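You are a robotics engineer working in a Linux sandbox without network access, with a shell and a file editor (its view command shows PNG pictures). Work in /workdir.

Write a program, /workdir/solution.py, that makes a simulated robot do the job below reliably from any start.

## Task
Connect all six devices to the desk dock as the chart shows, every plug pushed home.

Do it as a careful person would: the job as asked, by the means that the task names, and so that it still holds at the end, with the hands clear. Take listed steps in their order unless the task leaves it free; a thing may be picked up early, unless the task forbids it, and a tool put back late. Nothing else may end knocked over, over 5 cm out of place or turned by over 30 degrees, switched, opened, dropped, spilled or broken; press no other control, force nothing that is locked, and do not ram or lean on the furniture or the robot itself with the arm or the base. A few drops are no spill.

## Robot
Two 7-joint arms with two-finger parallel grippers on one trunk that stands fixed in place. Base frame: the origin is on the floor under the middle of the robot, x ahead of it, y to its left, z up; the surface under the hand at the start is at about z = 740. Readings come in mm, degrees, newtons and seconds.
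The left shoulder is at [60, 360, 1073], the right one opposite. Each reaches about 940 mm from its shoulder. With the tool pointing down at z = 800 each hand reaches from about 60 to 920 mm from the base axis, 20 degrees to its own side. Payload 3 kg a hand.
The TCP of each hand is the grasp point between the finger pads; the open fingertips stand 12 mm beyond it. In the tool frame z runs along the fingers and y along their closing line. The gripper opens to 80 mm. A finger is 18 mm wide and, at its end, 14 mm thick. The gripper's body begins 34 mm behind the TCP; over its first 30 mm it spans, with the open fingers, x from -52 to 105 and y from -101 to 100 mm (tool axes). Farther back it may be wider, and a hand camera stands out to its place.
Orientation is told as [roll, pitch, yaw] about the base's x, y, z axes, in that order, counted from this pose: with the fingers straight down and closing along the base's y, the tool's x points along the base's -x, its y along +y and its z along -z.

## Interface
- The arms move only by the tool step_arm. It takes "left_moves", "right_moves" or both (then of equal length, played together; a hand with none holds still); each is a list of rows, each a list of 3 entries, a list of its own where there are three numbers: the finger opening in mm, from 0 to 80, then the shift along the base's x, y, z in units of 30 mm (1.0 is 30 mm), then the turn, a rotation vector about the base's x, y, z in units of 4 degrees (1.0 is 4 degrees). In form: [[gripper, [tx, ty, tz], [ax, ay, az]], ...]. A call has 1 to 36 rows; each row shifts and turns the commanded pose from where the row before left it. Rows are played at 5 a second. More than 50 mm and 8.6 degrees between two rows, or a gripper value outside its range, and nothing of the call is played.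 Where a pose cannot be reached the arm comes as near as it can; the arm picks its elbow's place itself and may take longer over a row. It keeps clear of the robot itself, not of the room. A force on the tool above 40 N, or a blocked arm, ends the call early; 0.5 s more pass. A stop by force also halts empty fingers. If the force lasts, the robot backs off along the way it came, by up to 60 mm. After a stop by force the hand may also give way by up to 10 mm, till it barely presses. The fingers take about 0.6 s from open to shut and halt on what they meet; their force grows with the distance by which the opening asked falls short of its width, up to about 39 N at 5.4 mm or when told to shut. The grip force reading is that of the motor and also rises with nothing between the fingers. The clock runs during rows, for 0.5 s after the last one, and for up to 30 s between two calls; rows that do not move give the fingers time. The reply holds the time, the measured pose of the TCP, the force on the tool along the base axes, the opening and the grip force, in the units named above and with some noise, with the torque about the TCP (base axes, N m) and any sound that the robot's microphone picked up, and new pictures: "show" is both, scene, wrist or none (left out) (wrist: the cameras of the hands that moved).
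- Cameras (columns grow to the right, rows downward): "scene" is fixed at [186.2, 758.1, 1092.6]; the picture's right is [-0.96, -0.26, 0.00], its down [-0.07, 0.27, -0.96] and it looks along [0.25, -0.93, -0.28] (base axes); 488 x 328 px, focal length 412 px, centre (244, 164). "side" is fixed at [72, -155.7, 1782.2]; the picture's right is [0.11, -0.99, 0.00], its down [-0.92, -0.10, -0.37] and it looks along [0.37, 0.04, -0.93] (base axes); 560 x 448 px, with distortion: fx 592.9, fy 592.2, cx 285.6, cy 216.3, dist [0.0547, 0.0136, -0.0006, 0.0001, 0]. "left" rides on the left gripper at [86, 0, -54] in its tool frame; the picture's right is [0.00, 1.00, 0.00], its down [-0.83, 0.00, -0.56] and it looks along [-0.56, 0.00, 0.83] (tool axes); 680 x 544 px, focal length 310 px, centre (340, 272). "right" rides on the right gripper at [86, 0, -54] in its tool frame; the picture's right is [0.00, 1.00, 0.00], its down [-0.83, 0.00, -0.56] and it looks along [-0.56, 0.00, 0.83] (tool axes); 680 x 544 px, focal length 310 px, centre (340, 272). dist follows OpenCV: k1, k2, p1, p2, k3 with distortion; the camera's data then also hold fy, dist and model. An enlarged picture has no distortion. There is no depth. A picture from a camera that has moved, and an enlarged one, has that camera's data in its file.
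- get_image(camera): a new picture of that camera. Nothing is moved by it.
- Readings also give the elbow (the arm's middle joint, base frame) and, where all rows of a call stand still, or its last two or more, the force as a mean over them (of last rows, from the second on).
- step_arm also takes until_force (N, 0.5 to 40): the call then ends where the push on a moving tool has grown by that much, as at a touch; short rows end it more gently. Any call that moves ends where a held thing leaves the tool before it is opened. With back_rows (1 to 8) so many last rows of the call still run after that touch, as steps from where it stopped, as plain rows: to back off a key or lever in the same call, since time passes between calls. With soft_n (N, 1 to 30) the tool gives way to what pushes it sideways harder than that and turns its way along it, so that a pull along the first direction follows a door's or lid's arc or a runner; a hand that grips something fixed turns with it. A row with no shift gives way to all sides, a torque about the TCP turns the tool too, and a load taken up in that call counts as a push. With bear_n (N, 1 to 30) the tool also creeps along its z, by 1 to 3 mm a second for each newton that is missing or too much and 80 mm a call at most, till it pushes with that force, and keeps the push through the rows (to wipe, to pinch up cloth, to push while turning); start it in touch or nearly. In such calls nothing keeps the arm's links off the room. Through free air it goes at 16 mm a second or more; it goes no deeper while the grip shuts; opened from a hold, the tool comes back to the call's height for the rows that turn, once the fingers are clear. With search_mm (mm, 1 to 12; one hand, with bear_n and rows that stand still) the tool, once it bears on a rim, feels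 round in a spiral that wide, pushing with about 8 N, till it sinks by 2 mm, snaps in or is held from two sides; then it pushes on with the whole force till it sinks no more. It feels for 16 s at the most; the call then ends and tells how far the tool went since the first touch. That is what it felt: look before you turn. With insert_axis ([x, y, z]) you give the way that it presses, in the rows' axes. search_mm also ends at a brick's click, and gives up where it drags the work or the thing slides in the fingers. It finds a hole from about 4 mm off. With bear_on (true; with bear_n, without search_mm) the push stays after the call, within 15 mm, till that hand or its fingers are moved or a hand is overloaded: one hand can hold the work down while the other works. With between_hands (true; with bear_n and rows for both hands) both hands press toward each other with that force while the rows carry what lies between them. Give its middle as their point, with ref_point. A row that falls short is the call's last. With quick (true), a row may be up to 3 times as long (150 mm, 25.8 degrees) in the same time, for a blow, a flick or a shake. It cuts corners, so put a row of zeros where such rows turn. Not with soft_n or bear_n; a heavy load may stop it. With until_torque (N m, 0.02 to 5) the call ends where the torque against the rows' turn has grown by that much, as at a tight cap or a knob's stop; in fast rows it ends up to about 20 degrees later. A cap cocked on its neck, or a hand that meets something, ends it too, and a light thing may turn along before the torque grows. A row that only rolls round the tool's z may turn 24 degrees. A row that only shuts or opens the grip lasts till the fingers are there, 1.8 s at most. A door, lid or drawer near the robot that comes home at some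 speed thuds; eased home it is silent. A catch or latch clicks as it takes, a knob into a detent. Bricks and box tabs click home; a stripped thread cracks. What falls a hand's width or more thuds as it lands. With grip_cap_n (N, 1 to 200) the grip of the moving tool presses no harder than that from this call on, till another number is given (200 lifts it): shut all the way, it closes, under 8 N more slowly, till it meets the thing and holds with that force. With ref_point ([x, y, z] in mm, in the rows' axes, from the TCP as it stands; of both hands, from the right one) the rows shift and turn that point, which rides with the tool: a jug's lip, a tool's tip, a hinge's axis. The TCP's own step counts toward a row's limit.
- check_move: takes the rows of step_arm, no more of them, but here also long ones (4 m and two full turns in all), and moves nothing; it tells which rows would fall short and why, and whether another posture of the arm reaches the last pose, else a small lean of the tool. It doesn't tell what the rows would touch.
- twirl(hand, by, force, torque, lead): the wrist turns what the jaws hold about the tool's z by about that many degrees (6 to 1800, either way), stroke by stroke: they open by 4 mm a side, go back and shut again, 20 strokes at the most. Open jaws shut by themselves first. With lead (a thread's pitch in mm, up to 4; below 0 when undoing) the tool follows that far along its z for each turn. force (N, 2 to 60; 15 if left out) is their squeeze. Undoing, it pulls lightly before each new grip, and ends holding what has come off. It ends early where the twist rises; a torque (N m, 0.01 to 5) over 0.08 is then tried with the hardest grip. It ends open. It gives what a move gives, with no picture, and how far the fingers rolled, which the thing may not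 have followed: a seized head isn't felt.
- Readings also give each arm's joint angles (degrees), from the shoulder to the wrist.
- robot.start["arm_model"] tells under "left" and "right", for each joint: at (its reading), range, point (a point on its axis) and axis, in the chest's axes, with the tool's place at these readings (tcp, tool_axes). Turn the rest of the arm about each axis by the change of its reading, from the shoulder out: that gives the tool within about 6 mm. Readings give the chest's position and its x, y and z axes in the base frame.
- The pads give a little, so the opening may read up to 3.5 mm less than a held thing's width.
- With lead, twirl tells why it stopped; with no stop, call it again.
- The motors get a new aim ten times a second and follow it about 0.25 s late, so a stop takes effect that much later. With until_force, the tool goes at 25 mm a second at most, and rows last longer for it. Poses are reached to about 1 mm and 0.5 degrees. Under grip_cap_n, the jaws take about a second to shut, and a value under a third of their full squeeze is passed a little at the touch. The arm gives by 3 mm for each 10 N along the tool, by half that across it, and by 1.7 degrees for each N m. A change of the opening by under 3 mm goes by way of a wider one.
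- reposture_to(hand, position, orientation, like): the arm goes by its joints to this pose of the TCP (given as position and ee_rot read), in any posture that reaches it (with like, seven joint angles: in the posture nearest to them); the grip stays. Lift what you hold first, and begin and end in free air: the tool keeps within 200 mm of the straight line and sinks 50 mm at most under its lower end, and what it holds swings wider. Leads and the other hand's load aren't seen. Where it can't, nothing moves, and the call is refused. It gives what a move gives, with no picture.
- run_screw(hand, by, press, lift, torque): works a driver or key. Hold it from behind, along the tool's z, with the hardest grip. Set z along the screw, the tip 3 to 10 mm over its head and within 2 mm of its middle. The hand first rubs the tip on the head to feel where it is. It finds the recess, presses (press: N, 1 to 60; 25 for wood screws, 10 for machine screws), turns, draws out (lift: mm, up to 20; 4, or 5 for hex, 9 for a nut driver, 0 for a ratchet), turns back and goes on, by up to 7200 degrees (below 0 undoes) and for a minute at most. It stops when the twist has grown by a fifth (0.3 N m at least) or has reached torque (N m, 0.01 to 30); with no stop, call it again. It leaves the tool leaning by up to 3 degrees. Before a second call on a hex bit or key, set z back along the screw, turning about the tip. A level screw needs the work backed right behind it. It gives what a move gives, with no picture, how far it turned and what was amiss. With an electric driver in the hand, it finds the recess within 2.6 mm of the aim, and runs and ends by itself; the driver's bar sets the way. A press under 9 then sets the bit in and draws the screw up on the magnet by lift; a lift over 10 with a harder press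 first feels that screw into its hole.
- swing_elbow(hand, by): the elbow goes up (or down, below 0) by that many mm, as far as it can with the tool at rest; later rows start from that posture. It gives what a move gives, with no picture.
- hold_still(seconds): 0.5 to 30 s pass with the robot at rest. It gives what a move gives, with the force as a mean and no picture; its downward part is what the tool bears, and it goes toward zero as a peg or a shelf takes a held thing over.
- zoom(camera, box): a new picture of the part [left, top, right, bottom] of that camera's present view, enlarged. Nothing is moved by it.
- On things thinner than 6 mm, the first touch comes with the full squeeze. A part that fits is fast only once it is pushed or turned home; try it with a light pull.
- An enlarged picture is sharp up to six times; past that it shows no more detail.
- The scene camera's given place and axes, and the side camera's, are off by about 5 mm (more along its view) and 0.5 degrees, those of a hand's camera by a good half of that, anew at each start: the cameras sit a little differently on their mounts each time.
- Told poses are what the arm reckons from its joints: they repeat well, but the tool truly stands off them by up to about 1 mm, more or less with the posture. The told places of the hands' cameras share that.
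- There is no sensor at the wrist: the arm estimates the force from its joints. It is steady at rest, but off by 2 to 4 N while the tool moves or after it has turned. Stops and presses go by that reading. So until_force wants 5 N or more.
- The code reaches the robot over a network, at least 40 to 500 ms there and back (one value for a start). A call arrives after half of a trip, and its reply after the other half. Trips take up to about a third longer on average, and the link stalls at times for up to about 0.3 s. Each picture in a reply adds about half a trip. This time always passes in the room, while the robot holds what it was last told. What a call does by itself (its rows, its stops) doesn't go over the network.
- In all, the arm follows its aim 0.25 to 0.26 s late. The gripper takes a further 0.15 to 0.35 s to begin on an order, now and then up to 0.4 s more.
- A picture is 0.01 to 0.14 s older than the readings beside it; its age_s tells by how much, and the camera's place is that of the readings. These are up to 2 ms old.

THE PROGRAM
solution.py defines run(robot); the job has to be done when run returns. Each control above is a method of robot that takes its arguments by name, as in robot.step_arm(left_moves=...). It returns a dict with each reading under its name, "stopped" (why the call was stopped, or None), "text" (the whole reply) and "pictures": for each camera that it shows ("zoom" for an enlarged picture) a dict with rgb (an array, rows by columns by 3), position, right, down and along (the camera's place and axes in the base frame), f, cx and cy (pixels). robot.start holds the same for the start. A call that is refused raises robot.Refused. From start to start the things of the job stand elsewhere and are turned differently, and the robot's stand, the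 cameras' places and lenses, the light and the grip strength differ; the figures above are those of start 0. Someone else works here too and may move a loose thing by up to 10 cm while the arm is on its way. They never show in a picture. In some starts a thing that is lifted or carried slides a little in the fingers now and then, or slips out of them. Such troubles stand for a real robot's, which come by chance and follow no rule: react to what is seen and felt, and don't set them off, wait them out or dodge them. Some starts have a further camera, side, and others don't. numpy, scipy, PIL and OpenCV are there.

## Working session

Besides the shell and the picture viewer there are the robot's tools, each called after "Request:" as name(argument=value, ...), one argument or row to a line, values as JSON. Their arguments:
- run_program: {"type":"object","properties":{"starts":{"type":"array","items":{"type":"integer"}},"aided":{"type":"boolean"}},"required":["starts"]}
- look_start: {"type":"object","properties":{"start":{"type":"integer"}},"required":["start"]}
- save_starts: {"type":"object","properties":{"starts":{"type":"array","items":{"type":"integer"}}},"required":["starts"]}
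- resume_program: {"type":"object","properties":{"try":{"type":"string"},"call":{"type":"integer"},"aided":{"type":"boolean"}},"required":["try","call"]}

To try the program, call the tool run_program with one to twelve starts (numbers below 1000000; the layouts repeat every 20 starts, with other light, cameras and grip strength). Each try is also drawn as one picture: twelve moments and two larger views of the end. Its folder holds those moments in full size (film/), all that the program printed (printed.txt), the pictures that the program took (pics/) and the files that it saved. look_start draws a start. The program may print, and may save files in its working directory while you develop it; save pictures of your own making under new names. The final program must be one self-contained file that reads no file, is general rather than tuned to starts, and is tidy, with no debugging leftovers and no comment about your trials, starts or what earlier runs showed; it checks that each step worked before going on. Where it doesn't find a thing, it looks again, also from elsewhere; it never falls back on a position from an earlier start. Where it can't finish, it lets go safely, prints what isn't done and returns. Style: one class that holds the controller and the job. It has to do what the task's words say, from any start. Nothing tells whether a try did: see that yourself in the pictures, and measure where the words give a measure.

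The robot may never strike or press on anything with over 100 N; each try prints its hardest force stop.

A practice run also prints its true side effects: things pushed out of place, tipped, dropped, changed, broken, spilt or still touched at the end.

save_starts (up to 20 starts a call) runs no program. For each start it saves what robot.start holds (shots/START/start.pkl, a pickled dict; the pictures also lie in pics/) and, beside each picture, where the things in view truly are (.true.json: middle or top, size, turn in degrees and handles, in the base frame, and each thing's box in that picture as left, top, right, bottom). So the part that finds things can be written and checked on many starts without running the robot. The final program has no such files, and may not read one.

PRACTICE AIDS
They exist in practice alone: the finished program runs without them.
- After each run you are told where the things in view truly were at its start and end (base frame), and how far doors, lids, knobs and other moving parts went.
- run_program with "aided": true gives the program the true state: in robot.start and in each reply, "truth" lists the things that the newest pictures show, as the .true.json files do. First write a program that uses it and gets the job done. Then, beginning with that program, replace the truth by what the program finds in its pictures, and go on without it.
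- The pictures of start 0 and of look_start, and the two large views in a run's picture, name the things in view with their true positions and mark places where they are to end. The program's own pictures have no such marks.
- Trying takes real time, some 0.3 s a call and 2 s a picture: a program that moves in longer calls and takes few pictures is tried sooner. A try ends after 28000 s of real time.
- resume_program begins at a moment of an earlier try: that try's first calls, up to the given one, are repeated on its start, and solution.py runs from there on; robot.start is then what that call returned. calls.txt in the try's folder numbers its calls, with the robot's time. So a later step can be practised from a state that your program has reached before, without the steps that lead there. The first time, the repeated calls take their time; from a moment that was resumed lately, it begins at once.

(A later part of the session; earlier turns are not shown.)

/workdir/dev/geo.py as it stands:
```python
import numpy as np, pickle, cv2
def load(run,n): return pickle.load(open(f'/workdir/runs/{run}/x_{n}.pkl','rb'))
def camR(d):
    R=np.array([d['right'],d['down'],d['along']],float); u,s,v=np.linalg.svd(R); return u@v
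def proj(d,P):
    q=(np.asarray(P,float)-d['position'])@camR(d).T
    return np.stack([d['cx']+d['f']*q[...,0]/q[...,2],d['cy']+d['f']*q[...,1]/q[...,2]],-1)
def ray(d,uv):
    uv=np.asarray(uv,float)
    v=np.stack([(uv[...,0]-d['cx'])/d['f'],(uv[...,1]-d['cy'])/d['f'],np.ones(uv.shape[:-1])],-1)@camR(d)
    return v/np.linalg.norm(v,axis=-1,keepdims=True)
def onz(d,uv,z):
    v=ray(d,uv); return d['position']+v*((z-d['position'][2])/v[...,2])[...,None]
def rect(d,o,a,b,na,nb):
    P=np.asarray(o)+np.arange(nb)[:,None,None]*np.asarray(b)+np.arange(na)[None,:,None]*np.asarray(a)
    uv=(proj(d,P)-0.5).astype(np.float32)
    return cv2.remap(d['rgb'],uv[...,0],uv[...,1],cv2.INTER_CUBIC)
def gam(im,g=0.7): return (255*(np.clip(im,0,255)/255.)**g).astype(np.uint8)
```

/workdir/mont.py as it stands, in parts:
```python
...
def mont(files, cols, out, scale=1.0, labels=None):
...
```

Request:
run_program(
  starts=[30,31,32,33,34,35,36,37,38,39],
  aided=true,
)

```text
start 30: the program ran to its end; ended at 12 s after 18 calls; force stops 0; side effects: none; picture: runs/008_start30/film.png
truly, at the start (base frame, mm): yellow lead middle [406.0, 95.0, 742.0]; yellow plug middle [581.0, -44.0, 747.0], turned -72.0 degrees; yellow plug middle [469.0, 309.0, 747.0], turned -72.0 degrees; blue lead middle [441.0, 126.0, 742.0]; blue plug middle [537.0, 12.0, 745.0], turned -89.0 degrees; blue plug middle [534.0, 243.0, 745.0], turned -89.0 degrees; black lead middle [504.0, 129.0, 744.0]; black plug middle [526.0, 61.0, 745.0], turned -102.0 degrees; green lead middle [522.0, -263.0, 743.0]; green plug middle [572.0, -199.0, 745.0], turned -73.0 degrees; green plug middle [600.0, -287.0, 745.0], turned -72.0 degrees; red lead middle [488.0, -212.0, 742.0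]; red plug middle [612.0, -130.0, 745.0], turned -108.0 degrees; red plug middle [542.0, -351.0, 745.0], turned -108.0 degrees; white lead middle [416.0, -273.0, 742.0]; white plug middle [549.0, -93.0, 745.0], turned -93.0 degrees
truly, at the end (base frame, mm): yellow lead middle [406.0, 95.0, 742.0]; yellow plug middle [581.0, -44.0, 747.0], turned -72.0 degrees; yellow plug middle [469.0, 309.0, 747.0], turned -72.0 degrees; blue lead middle [441.0, 126.0, 742.0]; blue plug middle [537.0, 12.0, 745.0], turned -89.0 degrees; blue plug middle [534.0, 243.0, 745.0], turned -89.0 degrees; black lead middle [504.0, 129.0, 744.0]; black plug middle [526.0, 61.0, 745.0], turned -102.0 degrees; green lead middle [522.0, -263.0, 743.0]; green plug middle [572.0, -199.0, 745.0], turned -73.0 degrees; green plug middle [600.0, -287.0, 745.0], turned -72.0 degrees; red lead middle [488.0, -212.0, 742.0]; red plug middle [612.0, -130.0, 745.0], turned -108.0 degrees; red plug middle [542.0, -351.0, 745.0], turned -108.0 degrees; white lead middle [416.0, -273.0, 742.0]; white plug middle [549.0, -93.0, 745.0], turned -93.0 degrees

start 31: the program ran to its end; ended at 16 s after 18 calls; force stops 0; side effects: none; picture: runs/008_start31/film.png
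truly, at the start (base frame, mm): yellow lead middle [351.0, 149.0, 742.0]; yellow plug middle [480.0, -35.0, 747.0], turned -89.0 degrees; yellow plug middle [474.0, 336.0, 747.0], turned -89.0 degrees; blue lead middle [380.0, 112.0, 742.0]; blue plug middle [476.0, -3.0, 745.0], turned -91.0 degrees; blue plug middle [475.0, 228.0, 745.0], turned -89.0 degrees; black lead middle [405.0, 113.0, 744.0]; black plug middle [431.0, 46.0, 745.0], turned -99.0 degrees; green lead middle [421.0, -199.0, 743.0]; green plug middle [490.0, -157.0, 745.0], turned -94.0 degrees; green plug middle [484.0, -249.0, 745.0], turned -94.0 degrees; red lead middle [350.0, -238.0, 742.0]; red plug middle [413.0, -103.0, 745.0], turned -76.0 degrees; red plug middle [467.0, -328.0, 745.0], turned -76.0 degrees; white lead middle [339.0, -292.0, 743.0]; white plug middle [496.0, -115.0, 745.0], turned -98.0 degrees
truly, at the end (base frame, mm): yellow lead middle [351.0, 149.0, 742.0]; yellow plug middle [480.0, -35.0, 747.0], turned -89.0 degrees; yellow plug middle [474.0, 336.0, 747.0], turned -89.0 degrees; blue lead middle [380.0, 112.0, 742.0]; blue plug middle [476.0, -3.0, 745.0], turned -91.0 degrees; blue plug middle [475.0, 228.0, 745.0], turned -89.0 degrees; black lead middle [405.0, 113.0, 744.0]; black plug middle [431.0, 46.0, 745.0], turned -99.0 degrees; green lead middle [421.0, -199.0, 743.0]; green plug middle [490.0, -157.0, 745.0], turned -94.0 degrees; green plug middle [484.0, -249.0, 745.0], turned -94.0 degrees; red lead middle [350.0, -238.0, 742.0]; red plug middle [413.0, -103.0, 745.0], turned -76.0 degrees; red plug middle [467.0, -328.0, 745.0], turned -76.0 degrees; white lead middle [339.0, -292.0, 743.0]; white plug middle [496.0, -115.0, 745.0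], turned -98.0 degrees

start 32: the program ran to its end; ended at 11 s after 18 calls; force stops 0; side effects: none; picture: runs/008_start32/film.png
truly, at the start (base frame, mm): yellow lead middle [295.0, 174.0, 742.0]; yellow plug middle [381.0, -33.0, 747.0], turned -101.0 degrees; yellow plug middle [455.0, 331.0, 747.0], turned -102.0 degrees; blue lead middle [393.0, 113.0, 742.0]; blue plug middle [488.0, -3.0, 745.0], turned -90.0 degrees; blue plug middle [488.0, 228.0, 745.0], turned -90.0 degrees; black lead middle [424.0, 100.0, 744.0]; black plug middle [458.0, 38.0, 745.0], turned -92.0 degrees; green lead middle [399.0, -225.0, 745.0]; green plug middle [471.0, -192.0, 745.0], turned -99.0 degrees; green plug middle [460.0, -273.0, 745.0], turned -93.0 degrees; red lead middle [406.0, -246.0, 744.0]; red plug middle [487.0, -132.0, 745.0], turned -93.0 degrees; red plug middle [509.0, -360.0, 745.0], turned -90.0 degrees; white lead middle [308.0, -290.0, 742.0]; white plug middle [414.0, -93.0, 745.0], turned -85.0 degrees
truly, at the end (base frame, mm): yellow lead middle [295.0, 174.0, 742.0]; yellow plug middle [381.0, -33.0, 747.0], turned -101.0 degrees; yellow plug middle [455.0, 331.0, 747.0], turned -102.0 degrees; blue lead middle [393.0, 113.0, 742.0]; blue plug middle [488.0, -3.0, 745.0], turned -90.0 degrees; blue plug middle [488.0, 228.0, 745.0], turned -90.0 degrees; black lead middle [424.0, 100.0, 744.0]; black plug middle [458.0, 38.0, 745.0], turned -92.0 degrees; green lead middle [399.0, -225.0, 745.0]; green plug middle [471.0, -192.0, 745.0], turned -99.0 degrees; green plug middle [460.0, -273.0, 745.0], turned -93.0 degrees; red lead middle [406.0, -246.0, 744.0]; red plug middle [487.0, -132.0, 745.0],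 turned -93.0 degrees; red plug middle [509.0, -360.0, 745.0], turned -90.0 degrees; white lead middle [308.0, -290.0, 742.0]; white plug middle [414.0, -93.0, 745.0], turned -85.0 degrees

start 33: the program ran to its end; ended at 11 s after 18 calls; force stops 0; side effects: none; picture: runs/008_start33/film.png
truly, at the start (base frame, mm): yellow lead middle [413.0, 77.0, 742.0]; yellow plug middle [557.0, -95.0, 747.0], turned -84.0 degrees; yellow plug middle [519.0, 274.0, 747.0], turned -84.0 degrees; blue lead middle [461.0, 71.0, 742.0]; blue plug middle [551.0, -48.0, 745.0], turned -92.0 degrees; blue plug middle [560.0, 182.0, 745.0], turned -92.0 degrees; black lead middle [538.0, 57.0, 744.0]; black plug middle [571.0, -6.0, 745.0], turned -92.0 degrees; green lead middle [489.0, -241.0, 743.0]; green plug middle [569.0, -234.0, 745.0], turned -120.0 degrees; green plug middle [524.0, -314.0, 745.0], turned -120.0 degrees; red lead middle [435.0, -306.0, 743.0]; red plug middle [485.0, -167.0, 746.0], turned -71.0 degrees; red plug middle [562.0, -384.0, 745.0], turned -71.0 degrees; white lead middle [462.0, -321.0, 743.0]; white plug middle [579.0, -132.0, 745.0], turned -90.0 degrees
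truly, at the end (base frame, mm): yellow lead middle [413.0, 77.0, 742.0]; yellow plug middle [557.0, -95.0, 747.0], turned -84.0 degrees; yellow plug middle [519.0, 274.0, 747.0], turned -84.0 degrees; blue lead middle [461.0, 71.0, 742.0]; blue plug middle [551.0, -48.0, 745.0], turned -92.0 degrees; blue plug middle [560.0, 182.0, 745.0], turned -92.0 degrees; black lead middle [538.0, 57.0, 744.0]; black plug middle [571.0, -6.0, 745.0], turned -92.0 degrees; green lead middle [489.0, -241.0, 743.0]; green plug middle [569.0, -234.0, 745.0], turned -120.0 degrees; green plug middle [524.0, -314.0, 745.0], turned -120.0 degrees; red lead middle [435.0, -306.0, 743.0]; red plug middle [485.0, -167.0, 746.0], turned -71.0 degrees; red plug middle [562.0, -384.0, 745.0], turned -71.0 degrees; white lead middle [462.0, -321.0, 743.0]; white plug middle [579.0, -132.0, 745.0], turned -90.0 degrees

start 34: the program ran to its end; ended at 18 s after 18 calls; force stops 0; side effects: none; picture: runs/008_start34/film.png
truly, at the start (base frame, mm): yellow lead middle [349.0, 266.0, 742.0]; yellow plug middle [417.0, 53.0, 747.0], turned -106.0 degrees; yellow plug middle [522.0, 408.0, 747.0], turned -107.0 degrees; blue lead middle [403.0, 206.0, 742.0]; blue plug middle [508.0, 99.0, 745.0], turned -85.0 degrees; blue plug middle [486.0, 329.0, 745.0], turned -85.0 degrees; black lead middle [451.0, 208.0, 744.0]; black plug middle [481.0, 143.0, 745.0], turned -95.0 degrees; green lead middle [466.0, -127.0, 743.0]; green plug middle [537.0, -87.0, 745.0], turned -95.0 degrees; green plug middle [528.0, -179.0, 745.0], turned -95.0 degrees; red lead middle [412.0, -136.0, 742.0]; red plug middle [495.0, -14.0, 745.0], turned -87.0 degrees; red plug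 middle [514.0, -241.0, 745.0], turned -83.0 degrees; white lead middle [411.0, -168.0, 742.0]; white plug middle [533.0, 21.0, 745.0], turned -89.0 degrees
truly, at the end (base frame, mm): yellow lead middle [349.0, 266.0, 742.0]; yellow plug middle [417.0, 53.0, 747.0], turned -106.0 degrees; yellow plug middle [522.0, 408.0, 747.0], turned -107.0 degrees; blue lead middle [403.0, 206.0, 742.0]; blue plug middle [508.0, 99.0, 745.0], turned -85.0 degrees; blue plug middle [486.0, 329.0, 745.0], turned -85.0 degrees; black lead middle [451.0, 208.0, 744.0]; black plug middle [481.0, 143.0, 745.0], turned -95.0 degrees; green lead middle [466.0, -127.0, 743.0]; green plug middle [537.0, -87.0, 745.0], turned -95.0 degrees; green plug middle [528.0, -179.0, 745.0], turned -95.0 degrees; red lead middle [412.0, -136.0, 742.0]; red plug middle [495.0, -14.0, 745.0], turned -87.0 degrees; red plug middle [514.0, -241.0, 745.0], turned -83.0 degrees; white lead middle [411.0, -168.0, 742.0]; white plug middle [533.0, 21.0, 745.0], turned -89.0 degrees

start 35: the program ran to its end; ended at 16 s after 18 calls; force stops 0; side effects: none; picture: runs/008_start35/film.png
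truly, at the start (base frame, mm): yellow lead middle [465.0, 45.0, 742.0]; yellow plug middle [590.0, -141.0, 747.0], turned -90.0 degrees; yellow plug middle [590.0, 230.0, 747.0], turned -90.0 degrees; blue lead middle [494.0, 13.0, 742.0]; blue plug middle [588.0, -103.0, 745.0], turned -90.0 degrees; blue plug middle [588.0, 128.0, 745.0], turned -90.0 degrees; black lead middle [523.0, -9.0, 744.0]; black plug middle [563.0, -68.0, 745.0], turned -86.0 degrees; green lead middle [506.0, -334.0, 743.0]; green plug middle [579.0, -301.0, 745.0], turned -100.0 degrees; green plug middle [563.0, -391.0, 745.0], turned -100.0 degrees; red lead middle [482.0, -332.0, 742.0]; red plug middle [570.0, -213.0, 745.0], turned -88.0 degrees; red plug middle [579.0, -444.0, 745.0], turned -88.0 degrees; white lead middle [451.0, -359.0, 742.0]; white plug middle [579.0, -175.0, 745.0], turned -91.0 degrees
truly, at the end (base frame, mm): yellow lead middle [465.0, 45.0, 742.0]; yellow plug middle [590.0, -141.0, 747.0], turned -90.0 degrees; yellow plug middle [590.0, 230.0, 747.0], turned -90.0 degrees; blue lead middle [494.0, 13.0, 742.0]; blue plug middle [588.0, -103.0, 745.0], turned -90.0 degrees; blue plug middle [588.0, 128.0, 745.0], turned -90.0 degrees; black lead middle [523.0, -9.0, 744.0]; black plug middle [563.0, -68.0, 745.0], turned -86.0 degrees; green lead middle [506.0, -334.0, 743.0]; green plug middle [579.0, -301.0, 745.0], turned -100.0 degrees; green plug middle [563.0, -391.0, 745.0], turned -100.0 degrees; red lead middle [482.0, -332.0, 742.0]; red plug middle [570.0, -213.0, 745.0], turned -88.0 degrees; red plug middle [579.0, -444.0, 745.0], turned -88.0 degrees; white lead middle [451.0, -359.0, 742.0]; white plug middle [579.0, -175.0,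 745.0], turned -91.0 degrees

start 36: the program ran to its end; ended at 12 s after 18 calls; force stops 0; side effects: none; picture: runs/008_start36/film.png
truly, at the start (base frame, mm): yellow lead middle [371.0, 75.0, 736.0]; yellow plug middle [499.0, -108.0, 747.0], turned -89.0 degrees; yellow plug middle [492.0, 263.0, 747.0], turned -89.0 degrees; blue lead middle [516.0, 110.0, 742.0]; blue plug middle [614.0, -2.0, 745.0], turned -87.0 degrees; blue plug middle [606.0, 229.0, 745.0], turned -88.0 degrees; black lead middle [523.0, 81.0, 746.0]; black plug middle [546.0, 12.0, 746.0], turned -103.0 degrees; green lead middle [520.0, -277.0, 743.0]; green plug middle [588.0, -233.0, 745.0], turned -92.0 degrees; green plug middle [584.0, -325.0, 745.0], turned -92.0 degrees; red lead middle [453.0, -277.0, 742.0]; red plug middle [546.0, -162.0, 745.0], turned -90.0 degrees; red plug middle [545.0, -393.0, 745.0], turned -90.0 degrees; white lead middle [455.0, -317.0, 742.0]; white plug middle [576.0, -128.0, 745.0], turned -89.0 degrees
truly, at the end (base frame, mm): yellow lead middle [371.0, 75.0, 736.0]; yellow plug middle [499.0, -108.0, 747.0], turned -89.0 degrees; yellow plug middle [492.0, 263.0, 747.0], turned -89.0 degrees; blue lead middle [516.0, 110.0, 742.0]; blue plug middle [614.0, -2.0, 745.0], turned -87.0 degrees; blue plug middle [606.0, 229.0, 745.0], turned -88.0 degrees; black lead middle [523.0, 81.0, 746.0]; black plug middle [546.0, 12.0, 746.0], turned -103.0 degrees; green lead middle [520.0, -277.0, 743.0]; green plug middle [588.0, -233.0, 745.0], turned -92.0 degrees; green plug middle [584.0, -325.0, 745.0], turned -92.0 degrees; red lead middle [453.0, -277.0, 742.0]; red plug middle [546.0, -162.0, 745.0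], turned -90.0 degrees; red plug middle [545.0, -393.0, 745.0], turned -90.0 degrees; white lead middle [455.0, -317.0, 742.0]; white plug middle [576.0, -128.0, 745.0], turned -89.0 degrees

start 37: the program ran to its end; ended at 16 s after 18 calls; force stops 0; side effects: none; picture: runs/008_start37/film.png
truly, at the start (base frame, mm): yellow lead middle [351.0, 148.0, 742.0]; yellow plug middle [482.0, -33.0, 747.0], turned -88.0 degrees; yellow plug middle [470.0, 338.0, 747.0], turned -88.0 degrees; blue lead middle [392.0, 108.0, 742.0]; blue plug middle [498.0, 3.0, 745.0], turned -84.0 degrees; blue plug middle [474.0, 233.0, 745.0], turned -84.0 degrees; black lead middle [448.0, 104.0, 744.0]; black plug middle [483.0, 42.0, 745.0], turned -91.0 degrees; green lead middle [372.0, -199.0, 745.0]; green plug middle [448.0, -168.0, 746.0], turned -103.0 degrees; green plug middle [425.0, -260.0, 746.0], turned -104.0 degrees; red lead middle [421.0, -243.0, 742.0]; red plug middle [505.0, -121.0, 745.0], turned -86.0 degrees; red plug middle [523.0, -351.0, 745.0], turned -86.0 degrees; white lead middle [360.0, -274.0, 742.0]; white plug middle [483.0, -87.0, 745.0], turned -90.0 degrees
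truly, at the end (base frame, mm): yellow lead middle [351.0, 148.0, 742.0]; yellow plug middle [482.0, -33.0, 747.0], turned -88.0 degrees; yellow plug middle [470.0, 338.0, 747.0], turned -88.0 degrees; blue lead middle [392.0, 108.0, 742.0]; blue plug middle [498.0, 3.0, 745.0], turned -84.0 degrees; blue plug middle [474.0, 233.0, 745.0], turned -84.0 degrees; black lead middle [448.0, 104.0, 744.0]; black plug middle [483.0, 42.0, 745.0], turned -91.0 degrees; green lead middle [372.0, -199.0, 745.0]; green plug middle [448.0, -168.0, 746.0], turned -103.0 degrees; green plug middle [425.0, -260.0, 746.0], turned -104.0 degrees; red lead middle [421.0, -243.0, 742.0]; red plug middle [505.0, -121.0, 745.0], turned -86.0 degrees; red plug middle [523.0, -351.0, 745.0], turned -86.0 degrees; white lead middle [360.0, -274.0, 742.0]; white plug middle [483.0, -87.0, 745.0], turned -90.0 degrees

start 38: the program ran to its end; ended at 13 s after 18 calls; force stops 0; side effects: none; picture: runs/008_start38/film.png
truly, at the start (base frame, mm): yellow lead middle [400.0, 157.0, 744.0]; yellow plug middle [547.0, -5.0, 747.0], turned -84.0 degrees; yellow plug middle [505.0, 363.0, 747.0], turned -78.0 degrees; blue lead middle [365.0, 145.0, 742.0]; blue plug middle [476.0, 44.0, 745.0], turned -83.0 degrees; blue plug middle [443.0, 270.0, 745.0], turned -82.0 degrees; black lead middle [501.0, 144.0, 744.0]; black plug middle [540.0, 84.0, 745.0], turned -87.0 degrees; green lead middle [437.0, -196.0, 743.0]; green plug middle [486.0, -132.0, 745.0], turned -72.0 degrees; green plug middle [514.0, -220.0, 745.0], turned -72.0 degrees; red lead middle [423.0, -158.0, 742.0]; red plug middle [539.0, -65.0, 745.0], turned -102.0 degrees; red plug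 middle [490.0, -291.0, 745.0], turned -102.0 degrees; white lead middle [315.0, -215.0, 737.0]; white plug middle [382.0, -13.0, 745.0], turned -81.0 degrees
truly, at the end (base frame, mm): yellow lead middle [400.0, 157.0, 744.0]; yellow plug middle [547.0, -5.0, 747.0], turned -84.0 degrees; yellow plug middle [505.0, 363.0, 747.0], turned -78.0 degrees; blue lead middle [365.0, 145.0, 742.0]; blue plug middle [476.0, 44.0, 745.0], turned -83.0 degrees; blue plug middle [443.0, 270.0, 745.0], turned -82.0 degrees; black lead middle [501.0, 144.0, 744.0]; black plug middle [540.0, 84.0, 745.0], turned -87.0 degrees; green lead middle [437.0, -196.0, 743.0]; green plug middle [486.0, -132.0, 745.0], turned -72.0 degrees; green plug middle [514.0, -220.0, 745.0], turned -72.0 degrees; red lead middle [423.0, -158.0, 742.0]; red plug middle [539.0, -65.0, 745.0], turned -102.0 degrees; red plug middle [490.0, -291.0, 745.0], turned -102.0 degrees; white lead middle [315.0, -215.0, 737.0]; white plug middle [382.0, -13.0, 745.0], turned -81.0 degrees

start 39: the program ran to its end; ended at 16 s after 18 calls; force stops 0; side effects: none; picture: runs/008_start39/film.png
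truly, at the start (base frame, mm): yellow lead middle [436.0, 142.0, 742.0]; yellow plug middle [565.0, -41.0, 747.0], turned -89.0 degrees; yellow plug middle [558.0, 330.0, 747.0], turned -89.0 degrees; blue lead middle [375.0, 104.0, 744.0]; blue plug middle [473.0, -11.0, 746.0], turned -91.0 degrees; blue plug middle [467.0, 214.0, 746.0], turned -94.0 degrees; black lead middle [483.0, 130.0, 744.0]; black plug middle [510.0, 65.0, 745.0], turned -98.0 degrees; green lead middle [435.0, -227.0, 743.0]; green plug middle [464.0, -152.0, 745.0], turned -56.0 degrees; green plug middle [516.0, -228.0, 745.0], turned -56.0 degrees; red lead middle [395.0, -233.0, 745.0]; red plug middle [460.0, -101.0, 746.0], turned -78.0 degrees; red plug middle [511.0, -327.0, 745.0], turned -78.0 degrees; white lead middle [412.0, -264.0, 742.0]; white plug middle [527.0, -76.0, 745.0], turned -92.0 degrees
truly, at the end (base frame, mm): yellow lead middle [436.0, 142.0, 742.0]; yellow plug middle [565.0, -41.0, 747.0], turned -89.0 degrees; yellow plug middle [558.0, 330.0, 747.0], turned -89.0 degrees; blue lead middle [375.0, 104.0, 744.0]; blue plug middle [473.0, -11.0, 746.0], turned -91.0 degrees; blue plug middle [467.0, 214.0, 746.0], turned -94.0 degrees; black lead middle [483.0, 130.0, 744.0]; black plug middle [510.0, 65.0, 745.0], turned -98.0 degrees; green lead middle [435.0, -227.0, 743.0]; green plug middle [464.0, -152.0, 745.0], turned -56.0 degrees; green plug middle [516.0, -228.0, 745.0], turned -56.0 degrees; red lead middle [395.0, -233.0, 745.0]; red plug middle [460.0, -101.0, 746.0], turned -78.0 degrees; red plug middle [511.0, -327.0, 745.0], turned -78.0 degrees; white lead middle [412.0, -264.0, 742.0]; white plug middle [527.0, -76.0, 745.0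], turned -92.0 degrees
    ['head pan, tilt: [-6.5, 52.0]']
    ['head pan, tilt: [-6.5, 52.0]']
    ['head pan, tilt: [-6.5, 52.0]']
    ['head pan, tilt: [-6.5, 52.0]']
    ['head pan, tilt: [-6.5, 52.0]']
    ['head pan, tilt: [-6.5, 52.0]']
    ['head pan, tilt: [-6.5, 52.0]']
    ['head pan, tilt: [-6.5, 52.0]']
    ['head pan, tilt: [-6.5, 52.0]']
```

```bash
cd /workdir; cat dev/vx.py dev/kin.py dev/ba.py dev/meas.py dev/e5.py
```

```text
import sys,pickle,cv2,numpy as np
sys.path.insert(0,'/workdir')
from mont import mont
# usage: vx.py run out cols scale names...
run,out,cols,scale=sys.argv[1:5]
ims=[]
for n in sys.argv[5:]:
    d=pickle.load(open(f'{run}/x_{n}.pkl','rb'))
    im=d['rgb'][:,:,::-1]
    if d['cam'] in('left','right'): im=im[::-1,::-1]
    im=(255*(im/255.)**0.7).astype(np.uint8)
    ims.append(im.copy())
mont(ims,int(cols),out,float(scale),sys.argv[5:])
import numpy as np, pickle
from scipy.spatial.transform import Rotation as Rot
from scipy.optimize import least_squares
R0=np.diag([-1.,1,-1])
def rpy(r,p,y): return Rot.from_euler('xyz',[r,p,y],degrees=True).as_matrix()@R0
st=pickle.load(open('/workdir/shots/0/start.pkl','rb'))
def fk(h,q,full=False):
    m=st['arm_model'][h]; R=np.eye(3); t=np.zeros(3); pts=[]
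    for a,p,d in zip(m['axis'],m['point'],np.array(q)-m['at']):
        p=np.array(p); pts.append(R@p+t+[0,0,1073]); Ri=Rot.from_rotvec(np.array(a)/np.linalg.norm(a)*d,degrees=True).as_matrix()
        t=t+R@(p-Ri@p); R=R@Ri
    out=R@m['tcp']+t+[0,0,1073], R@np.array(m['tool_axes']).T
    return out+(pts,) if full else out
def ik(h,P,R,q0,w=0.01):
    rg=np.array(st['arm_model'][h]['range'])
    def f(q):
        p,r=fk(h,q); return np.r_[p-P,Rot.from_matrix(r@R.T).as_rotvec(degrees=True)*3,(q-q0)*w]
    s=least_squares(f,np.clip(q0,rg[:,0]+1,rg[:,1]-1),bounds=(rg[:,0],rg[:,1]))
    return s.x,np.linalg.norm(s.fun[:6])
if __name__=='__main__':
    np.set_printoptions(suppress=True,precision=0)
    print(fk('left',[-83.7,-54.3,122.7,157.3,149.5,34.3,-88.5])[0])
    for x in (360,400,450,500,550,650):
        for y in (400,300,150,0,-100):
            o=[]
            for th in (-15,-30):
                q,e=ik('left',np.array([x,y,756.]),rpy(0,th,0),np.array([(360-y)/10,25,0,150,0,-20,0.]))
                o.append(f'{q} e{e:.0f}')
            print(x,y,*o)
import sys,glob,itertools; sys.path.insert(0,'/workdir/dev')
from geo import *
from scipy.optimize import least_squares
from scipy.spatial.transform import Rotation as Rot
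def corr(d,x):
    e=dict(d); A=camR(d); e['position']=np.array(d['position'])+x[:3]@A
    A2=Rot.from_rotvec(x[3:6],degrees=True).as_matrix()@A
    e['right'],e['down'],e['along']=A2
    return e
def calib(ds):
    sift=cv2.SIFT_create(3000,contrastThreshold=0.015)
    F=[]
    for d in ds:
        g=cv2.cvtColor(d['rgb'],cv2.COLOR_RGB2GRAY); k,de=sift.detectAndCompute(g,None)
        F.append((np.array([p.pt for p in k])+0.5-0.25,de))
    M=[]
    bf=cv2.BFMatcher()
    def res(a,b,ua,ub):
        ra,rb=ray(a,ua),ray(b,ub); t=b['position']-a['position']
        n=np.cross(ra,rb); nn=np.linalg.norm(n,axis=1)
        dist=(n@t)/nn
        sa=np.einsum('ij,ij->i',np.cross(t,rb),n)/nn**2; sb=np.einsum('ij,ij->i',np.cross(t,ra),n)/nn**2
        return dist/np.hypot(np.hypot(sa/a['f'],sb/b['f']),0.25),sa,sb,dist
    for i,j in itertools.combinations(range(len(ds)),2):
        if np.linalg.norm(ds[i]['position']-ds[j]['position'])<30 or F[i][1] is None or F[j][1] is None or len(F[j][1])<3: continue
        m=[a for a,b in bf.knnMatch(F[i][1],F[j][1],k=2) if a.distance<0.7*b.distance]
        if len(m)<4: continue
        ua=F[i][0][[a.queryIdx for a in m]]; ub=F[j][0][[a.trainIdx for a in m]]
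        r,sa,sb,dist=res(ds[i],ds[j],ua,ub)
        ok=(abs(dist)<4)&(sa>120)&(sb>120)&(sa<600)&(sb<600)
        if ok.sum()>=4: M.append((i,j,ua[ok],ub[ok]))
    def f(x):
        es=[corr(d,x) for d in ds]
        return np.concatenate([res(es[i],es[j],ua,ub)[0]*min(1,(20/len(ua))**.5) for i,j,ua,ub in M]+[x[:3]/3,x[3:]/.3])
    s=least_squares(f,np.zeros(6),loss='cauchy',f_scale=.5)
    print(len(M),len(s.fun),'med',np.median(abs(s.fun)),np.median(abs(f(np.zeros(6)))),np.round(s.x,2),'sd',np.round(np.sqrt(np.diag(np.linalg.inv(s.jac.T@s.jac)))*.5,2))
    return s.x
if __name__=='__main__':
    fs=[f for r in sys.argv[1:] for f in sorted(glob.glob(f'/workdir/runs/{r}/x_*.pkl'))]
    ds=[pickle.load(open(f,'rb')) for f in fs]
    out={h:calib([d for d in ds if d['cam']==h]) for h in('left','right')}
    pickle.dump(out,open('/workdir/dev/cal.pkl','wb'))
import sys,glob; sys.path.insert(0,'/workdir/dev')
from geo import *
from ba import corr
from scipy.optimize import minimize
cal=pickle.load(open('/workdir/dev/cal.pkl','rb'))
def L(run,n):
    d=load(run,n); return corr(d,cal[d['cam']])
def face(d,p,u0,u1,z0,z1,res):
    a=np.radians(p[2]); t=np.array([np.sin(a),-np.cos(a),0])  # to the right as seen from the robot
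    o=np.array([p[0],p[1],740+z1])+u0*t
    return rect(d,o,t*res,[0,0,-res],int((u1-u0)/res),int((z1-z0)/res))
def hp(im,s=4):
    g=im.astype(np.float32).mean(2); g=cv2.GaussianBlur(g,(0,0),1.0)-cv2.GaussianBlur(g,(0,0),s); return g/ (np.linalg.norm(g)+1e-6)
DEV={'router':([558,318,-5],['router_6','router_2','router_w'],['router1','router2']),
'drive':([538,233,0],['drive_6','drive_2'],['drive1','drive2']),
'dock':([562,-60,0],['dockB_2','dockA_2','dockB_6'],['cl0','cl1','cl2']),
'spk':([538,-246,0],['spk_6','spk_2'],['spk1','spk2']),
'mic':([565,-358,11],['mic_6','mic_2'],['mic1','mic2']),
'proj':([535,-460,5],['proj_6','proj_2'],['proj1','proj2']),
'bank':([500,120,-8],['bank_2'],['bank1','bank2'])}
if __name__=='__main__':
    out={}
    for n,(p,a,b) in DEV.items():
        A=L('003_start1',a[0]); Bs=[L('005_start1',k) for k in b]
        box=(-20,20,4,36) if n not in('dock','bank') else ((-50,50,4,55) if n=='dock' else (-30,30,30,56))
        def cost(q,s=4):
            pp=[q[0],p[1],q[1]]; r=hp(face(A,pp,*box,.25),s)
            return -sum((r*hp(face(B,pp,*box,.25),s)).sum() for B in Bs)/len(Bs)
        best=min(((cost([x,y],8),x,y) for x in p[0]+np.arange(-6,7,1.5) for y in p[2]+np.arange(-6,7,3)))
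        s=minimize(cost,best[1:],method='Nelder-Mead',options=dict(initial_simplex=np.array(best[1:])+[[0,0],[.5,0],[0,1]],xatol=.02))
        out[n]=[s.x[0],p[1],s.x[1]]; print(n,np.round(out[n],2),s.fun)
    pickle.dump(out,open('/workdir/dev/poses.pkl','wb'))
def run(robot):
    c = Ctl(robot); h = 'left'
    th = -30
    a = 3; rear = np.array([421, 336, 0.]) - 15.5 * hd(a)
    R = rpy(0, th, a); P = rear + 1 * hd(a)
    c.go(h, P + Z * 860, rpy(0, 0, a), 34)
    print(robot.check_move(left_moves=c.rows(h, P + Z * 756, R, 1, 34))['text'])
    c.go(h, P + Z * 800, R)
    c.go(h, P + Z * 764, R, still=1); c.fine(h, P + Z * 764, R)
    c.zoom_at(h, 'pre', P + Z * 747, 3)
    c.go(h, P + Z * 748, R, step=1.5, until_force=6, still=0); print(c.extra())
    zt = c.pose(h)[0][2]
    c.fine(h, P + Z * (zt + 1.8), R)
    zg = c.pose(h)[0][2] - 747
    c.go(h, c.pose(h)[0], R, 0, still=4); print(c.extra(), c.last['left_grasp_force'])
    c.zoom_at(h, 'grip', P + Z * 747, 5)
    c.go(h, P + Z * 780, R, still=1)
    c.zoom_at(h, 'lift', P + Z * (780 - zg), 5); print(c.true(h, 'yellow plug'))
    b = -4.76; port = np.array([551.87, 319.1, 768.9]); R = rpy(0, th, b)
    G = lambda gap: port - hd(b) * (39.5 + gap) + Z * zg
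    c.go(h, G(40), R, still=1)
    c.zoom_at(h, 'far', port, 5)
    c.go(h, G(6), R, still=1); c.fine(h, G(6), R)
    c.zoom_at(h, 'near', port, 5); print(c.true(h, 'yellow plug'))
    for gap in np.arange(2, -26, -2.):
        c.go(h, G(gap), R, still=2, until_force=25); print(gap, c.extra(), c.last['left_wrist_torque'])
        if c.last['stopped']: break
    c.zoom_at(h, 'in', port, 5); print(c.true(h, 'yellow plug'))
    c.go('right', [470, -20, 860], rpy(0, -10, 70), 80, still=1)
    c.zoom_at('right', 'side', port + [-10, 0, 15], 5)
    c.go(h, c.pose(h)[0], R, 30, still=4); print(c.extra())
    c.go(h, c.pose(h)[0] + [-20, 0, 50], R, still=1); print(c.true(h, 'yellow plug'))
    c.zoom_at(h, 'after', port, 4)
    c.zoom_at('right', 'side2', port + [-10, 0, 0], 6)
```

```bash
cd /workdir; cat mont.py; for i in $(seq 20 39); do d=$(ls -d runs/00[78]_start$i); ln -sfn $(basename $d) runs/s$i; done; python dev/vx.py runs/s20 v/a.png 3 0.9 topl ovl ovr topr zal zbl dock zar zbr
```

```text
import sys, cv2, numpy as np
def mont(files, cols, out, scale=1.0, labels=None):
    ims=[cv2.imread(f) if isinstance(f,str) else f for f in files]
    ims=[cv2.resize(i,None,fx=scale,fy=scale,interpolation=cv2.INTER_AREA if scale<1 else cv2.INTER_CUBIC) for i in ims]
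    h=max(i.shape[0] for i in ims); w=max(i.shape[1] for i in ims)
    rows=(len(ims)+cols-1)//cols
    M=np.zeros((rows*h,cols*w,3),np.uint8)
    for k,i in enumerate(ims):
        M[(k//cols)*h:(k//cols)*h+i.shape[0],(k%cols)*w:(k%cols)*w+i.shape[1]]=i
        lab = labels[k] if labels else (files[k].split('/')[-1][:-4] if isinstance(files[k],str) else str(k))
        cv2.putText(M,str(lab),((k%cols)*w+3,(k//cols)*h+14),0,0.5,(0,255,255),1)
    cv2.imwrite(out,M)
if __name__=='__main__':
    mont(sys.argv[4:],int(sys.argv[2]),sys.argv[1],float(sys.argv[3]))
```

View /workdir/v/a.png

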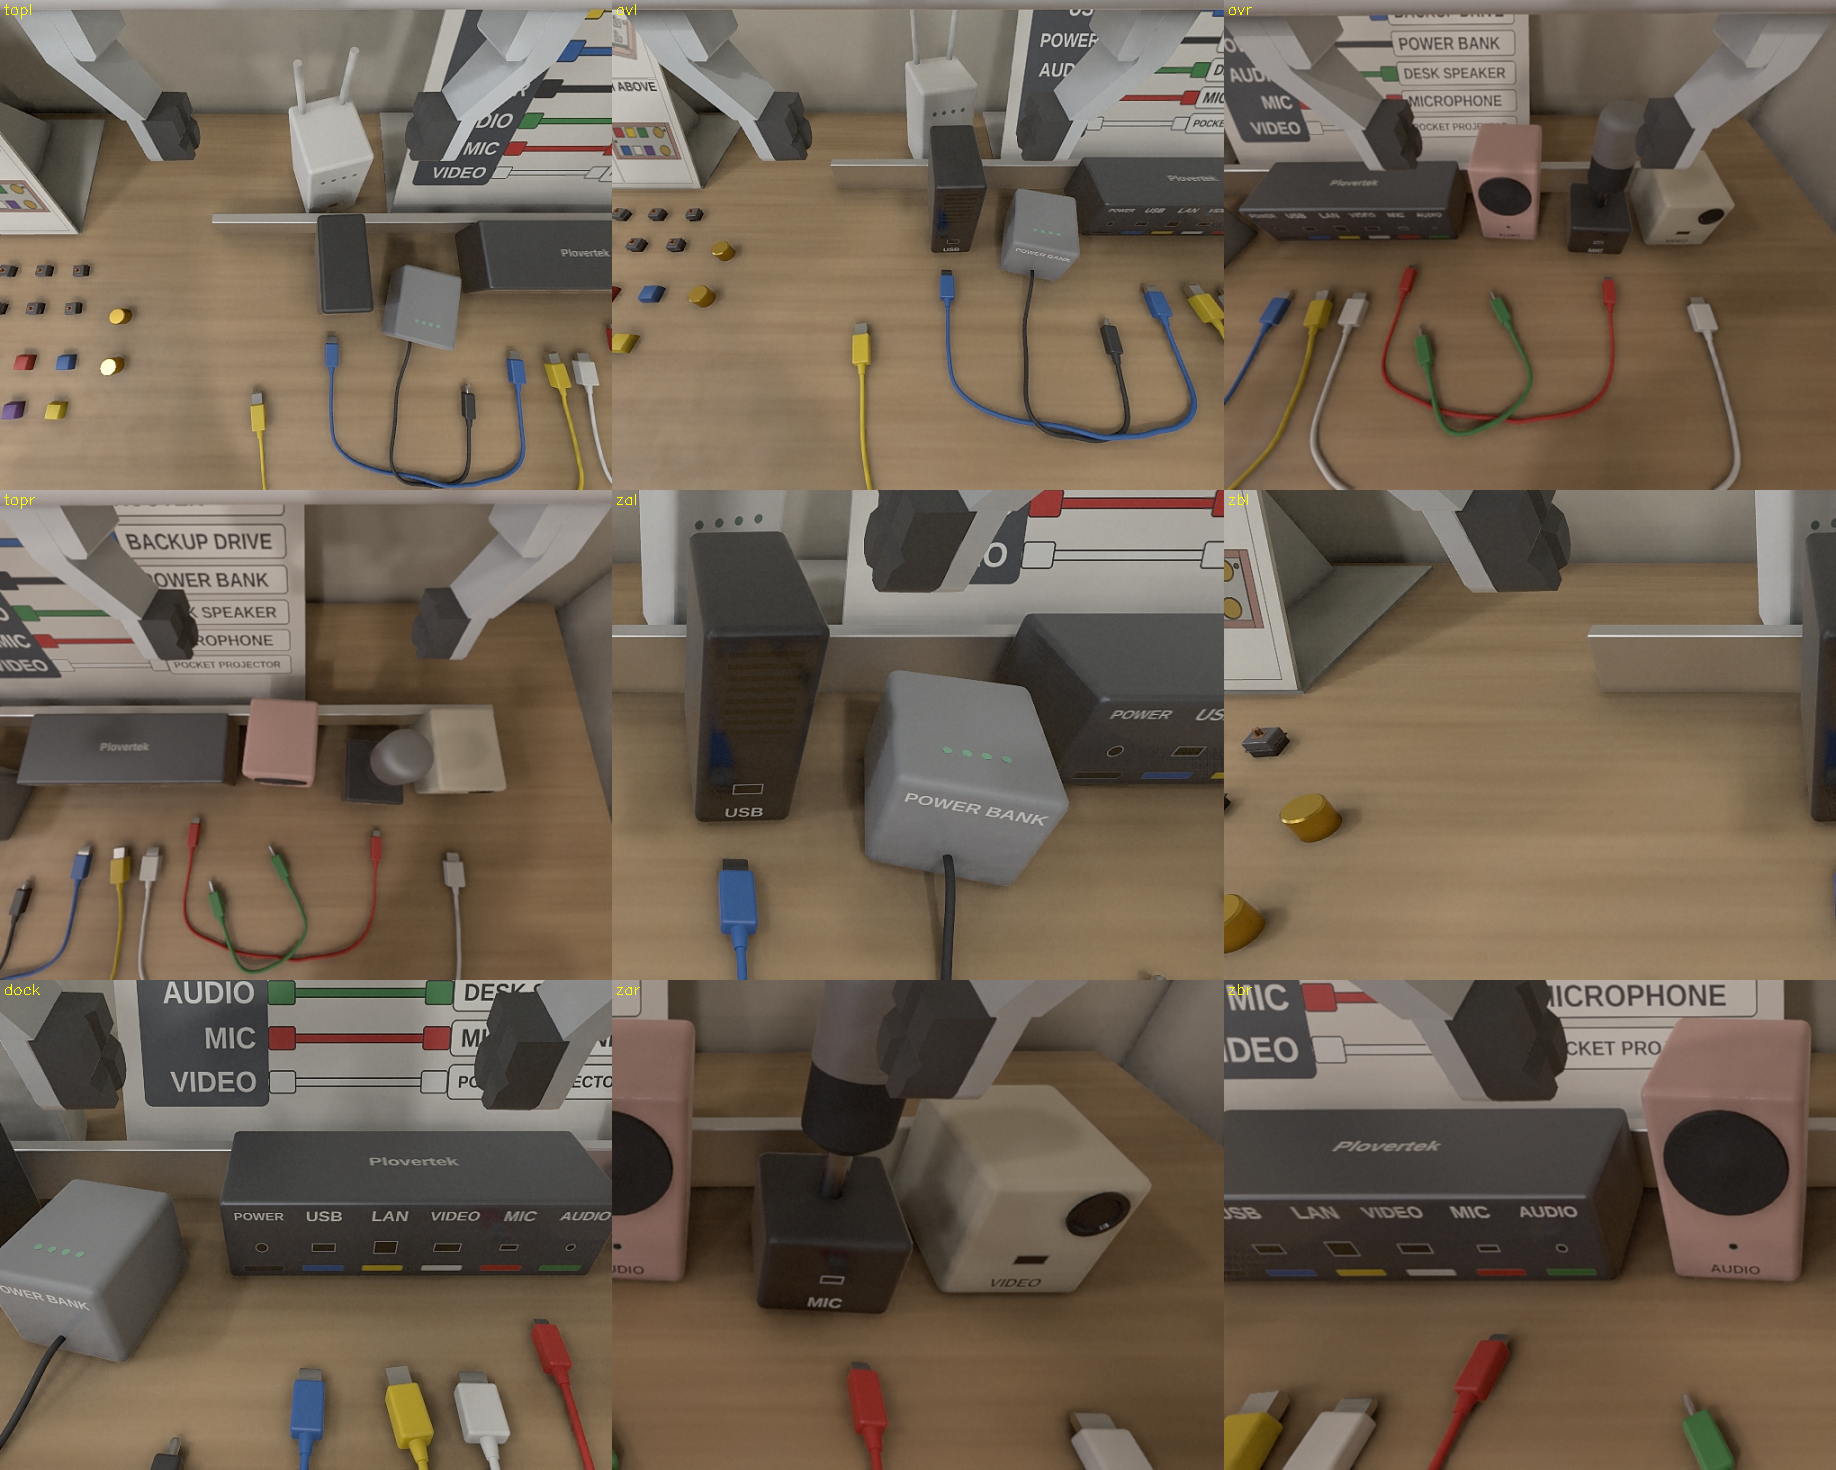

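```bash
cd /workdir; cat > dev/vall.py <<'E'
import sys,pickle,cv2,numpy as np
sys.path.insert(0,'/workdir')
from mont import mont
# usage: vall.py name out cols scale l t r b starts...
name,out,cols,scale=sys.argv[1:5]; l,t,r,b=map(int,sys.argv[5:9])
ims=[]
for s in sys.argv[9:]:
    d=pickle.load(open(f'runs/s{s}/x_{name}.pkl','rb'))
    im=d['rgb'][::-1,::-1,::-1]
    im=(255*(im/255.)**0.7).astype(np.uint8)
    ims.append(im[t:b,l:r].copy())
mont(ims,int(cols),out,float(scale),sys.argv[9:])
E
python dev/vall.py topl v/a.png 4 0.95 170 20 680 500 $(seq 20 39); python dev/vall.py topr v/b.png 4 0.75 0 130 680 544 $(seq 20 39)
```

```text
(no output)
```

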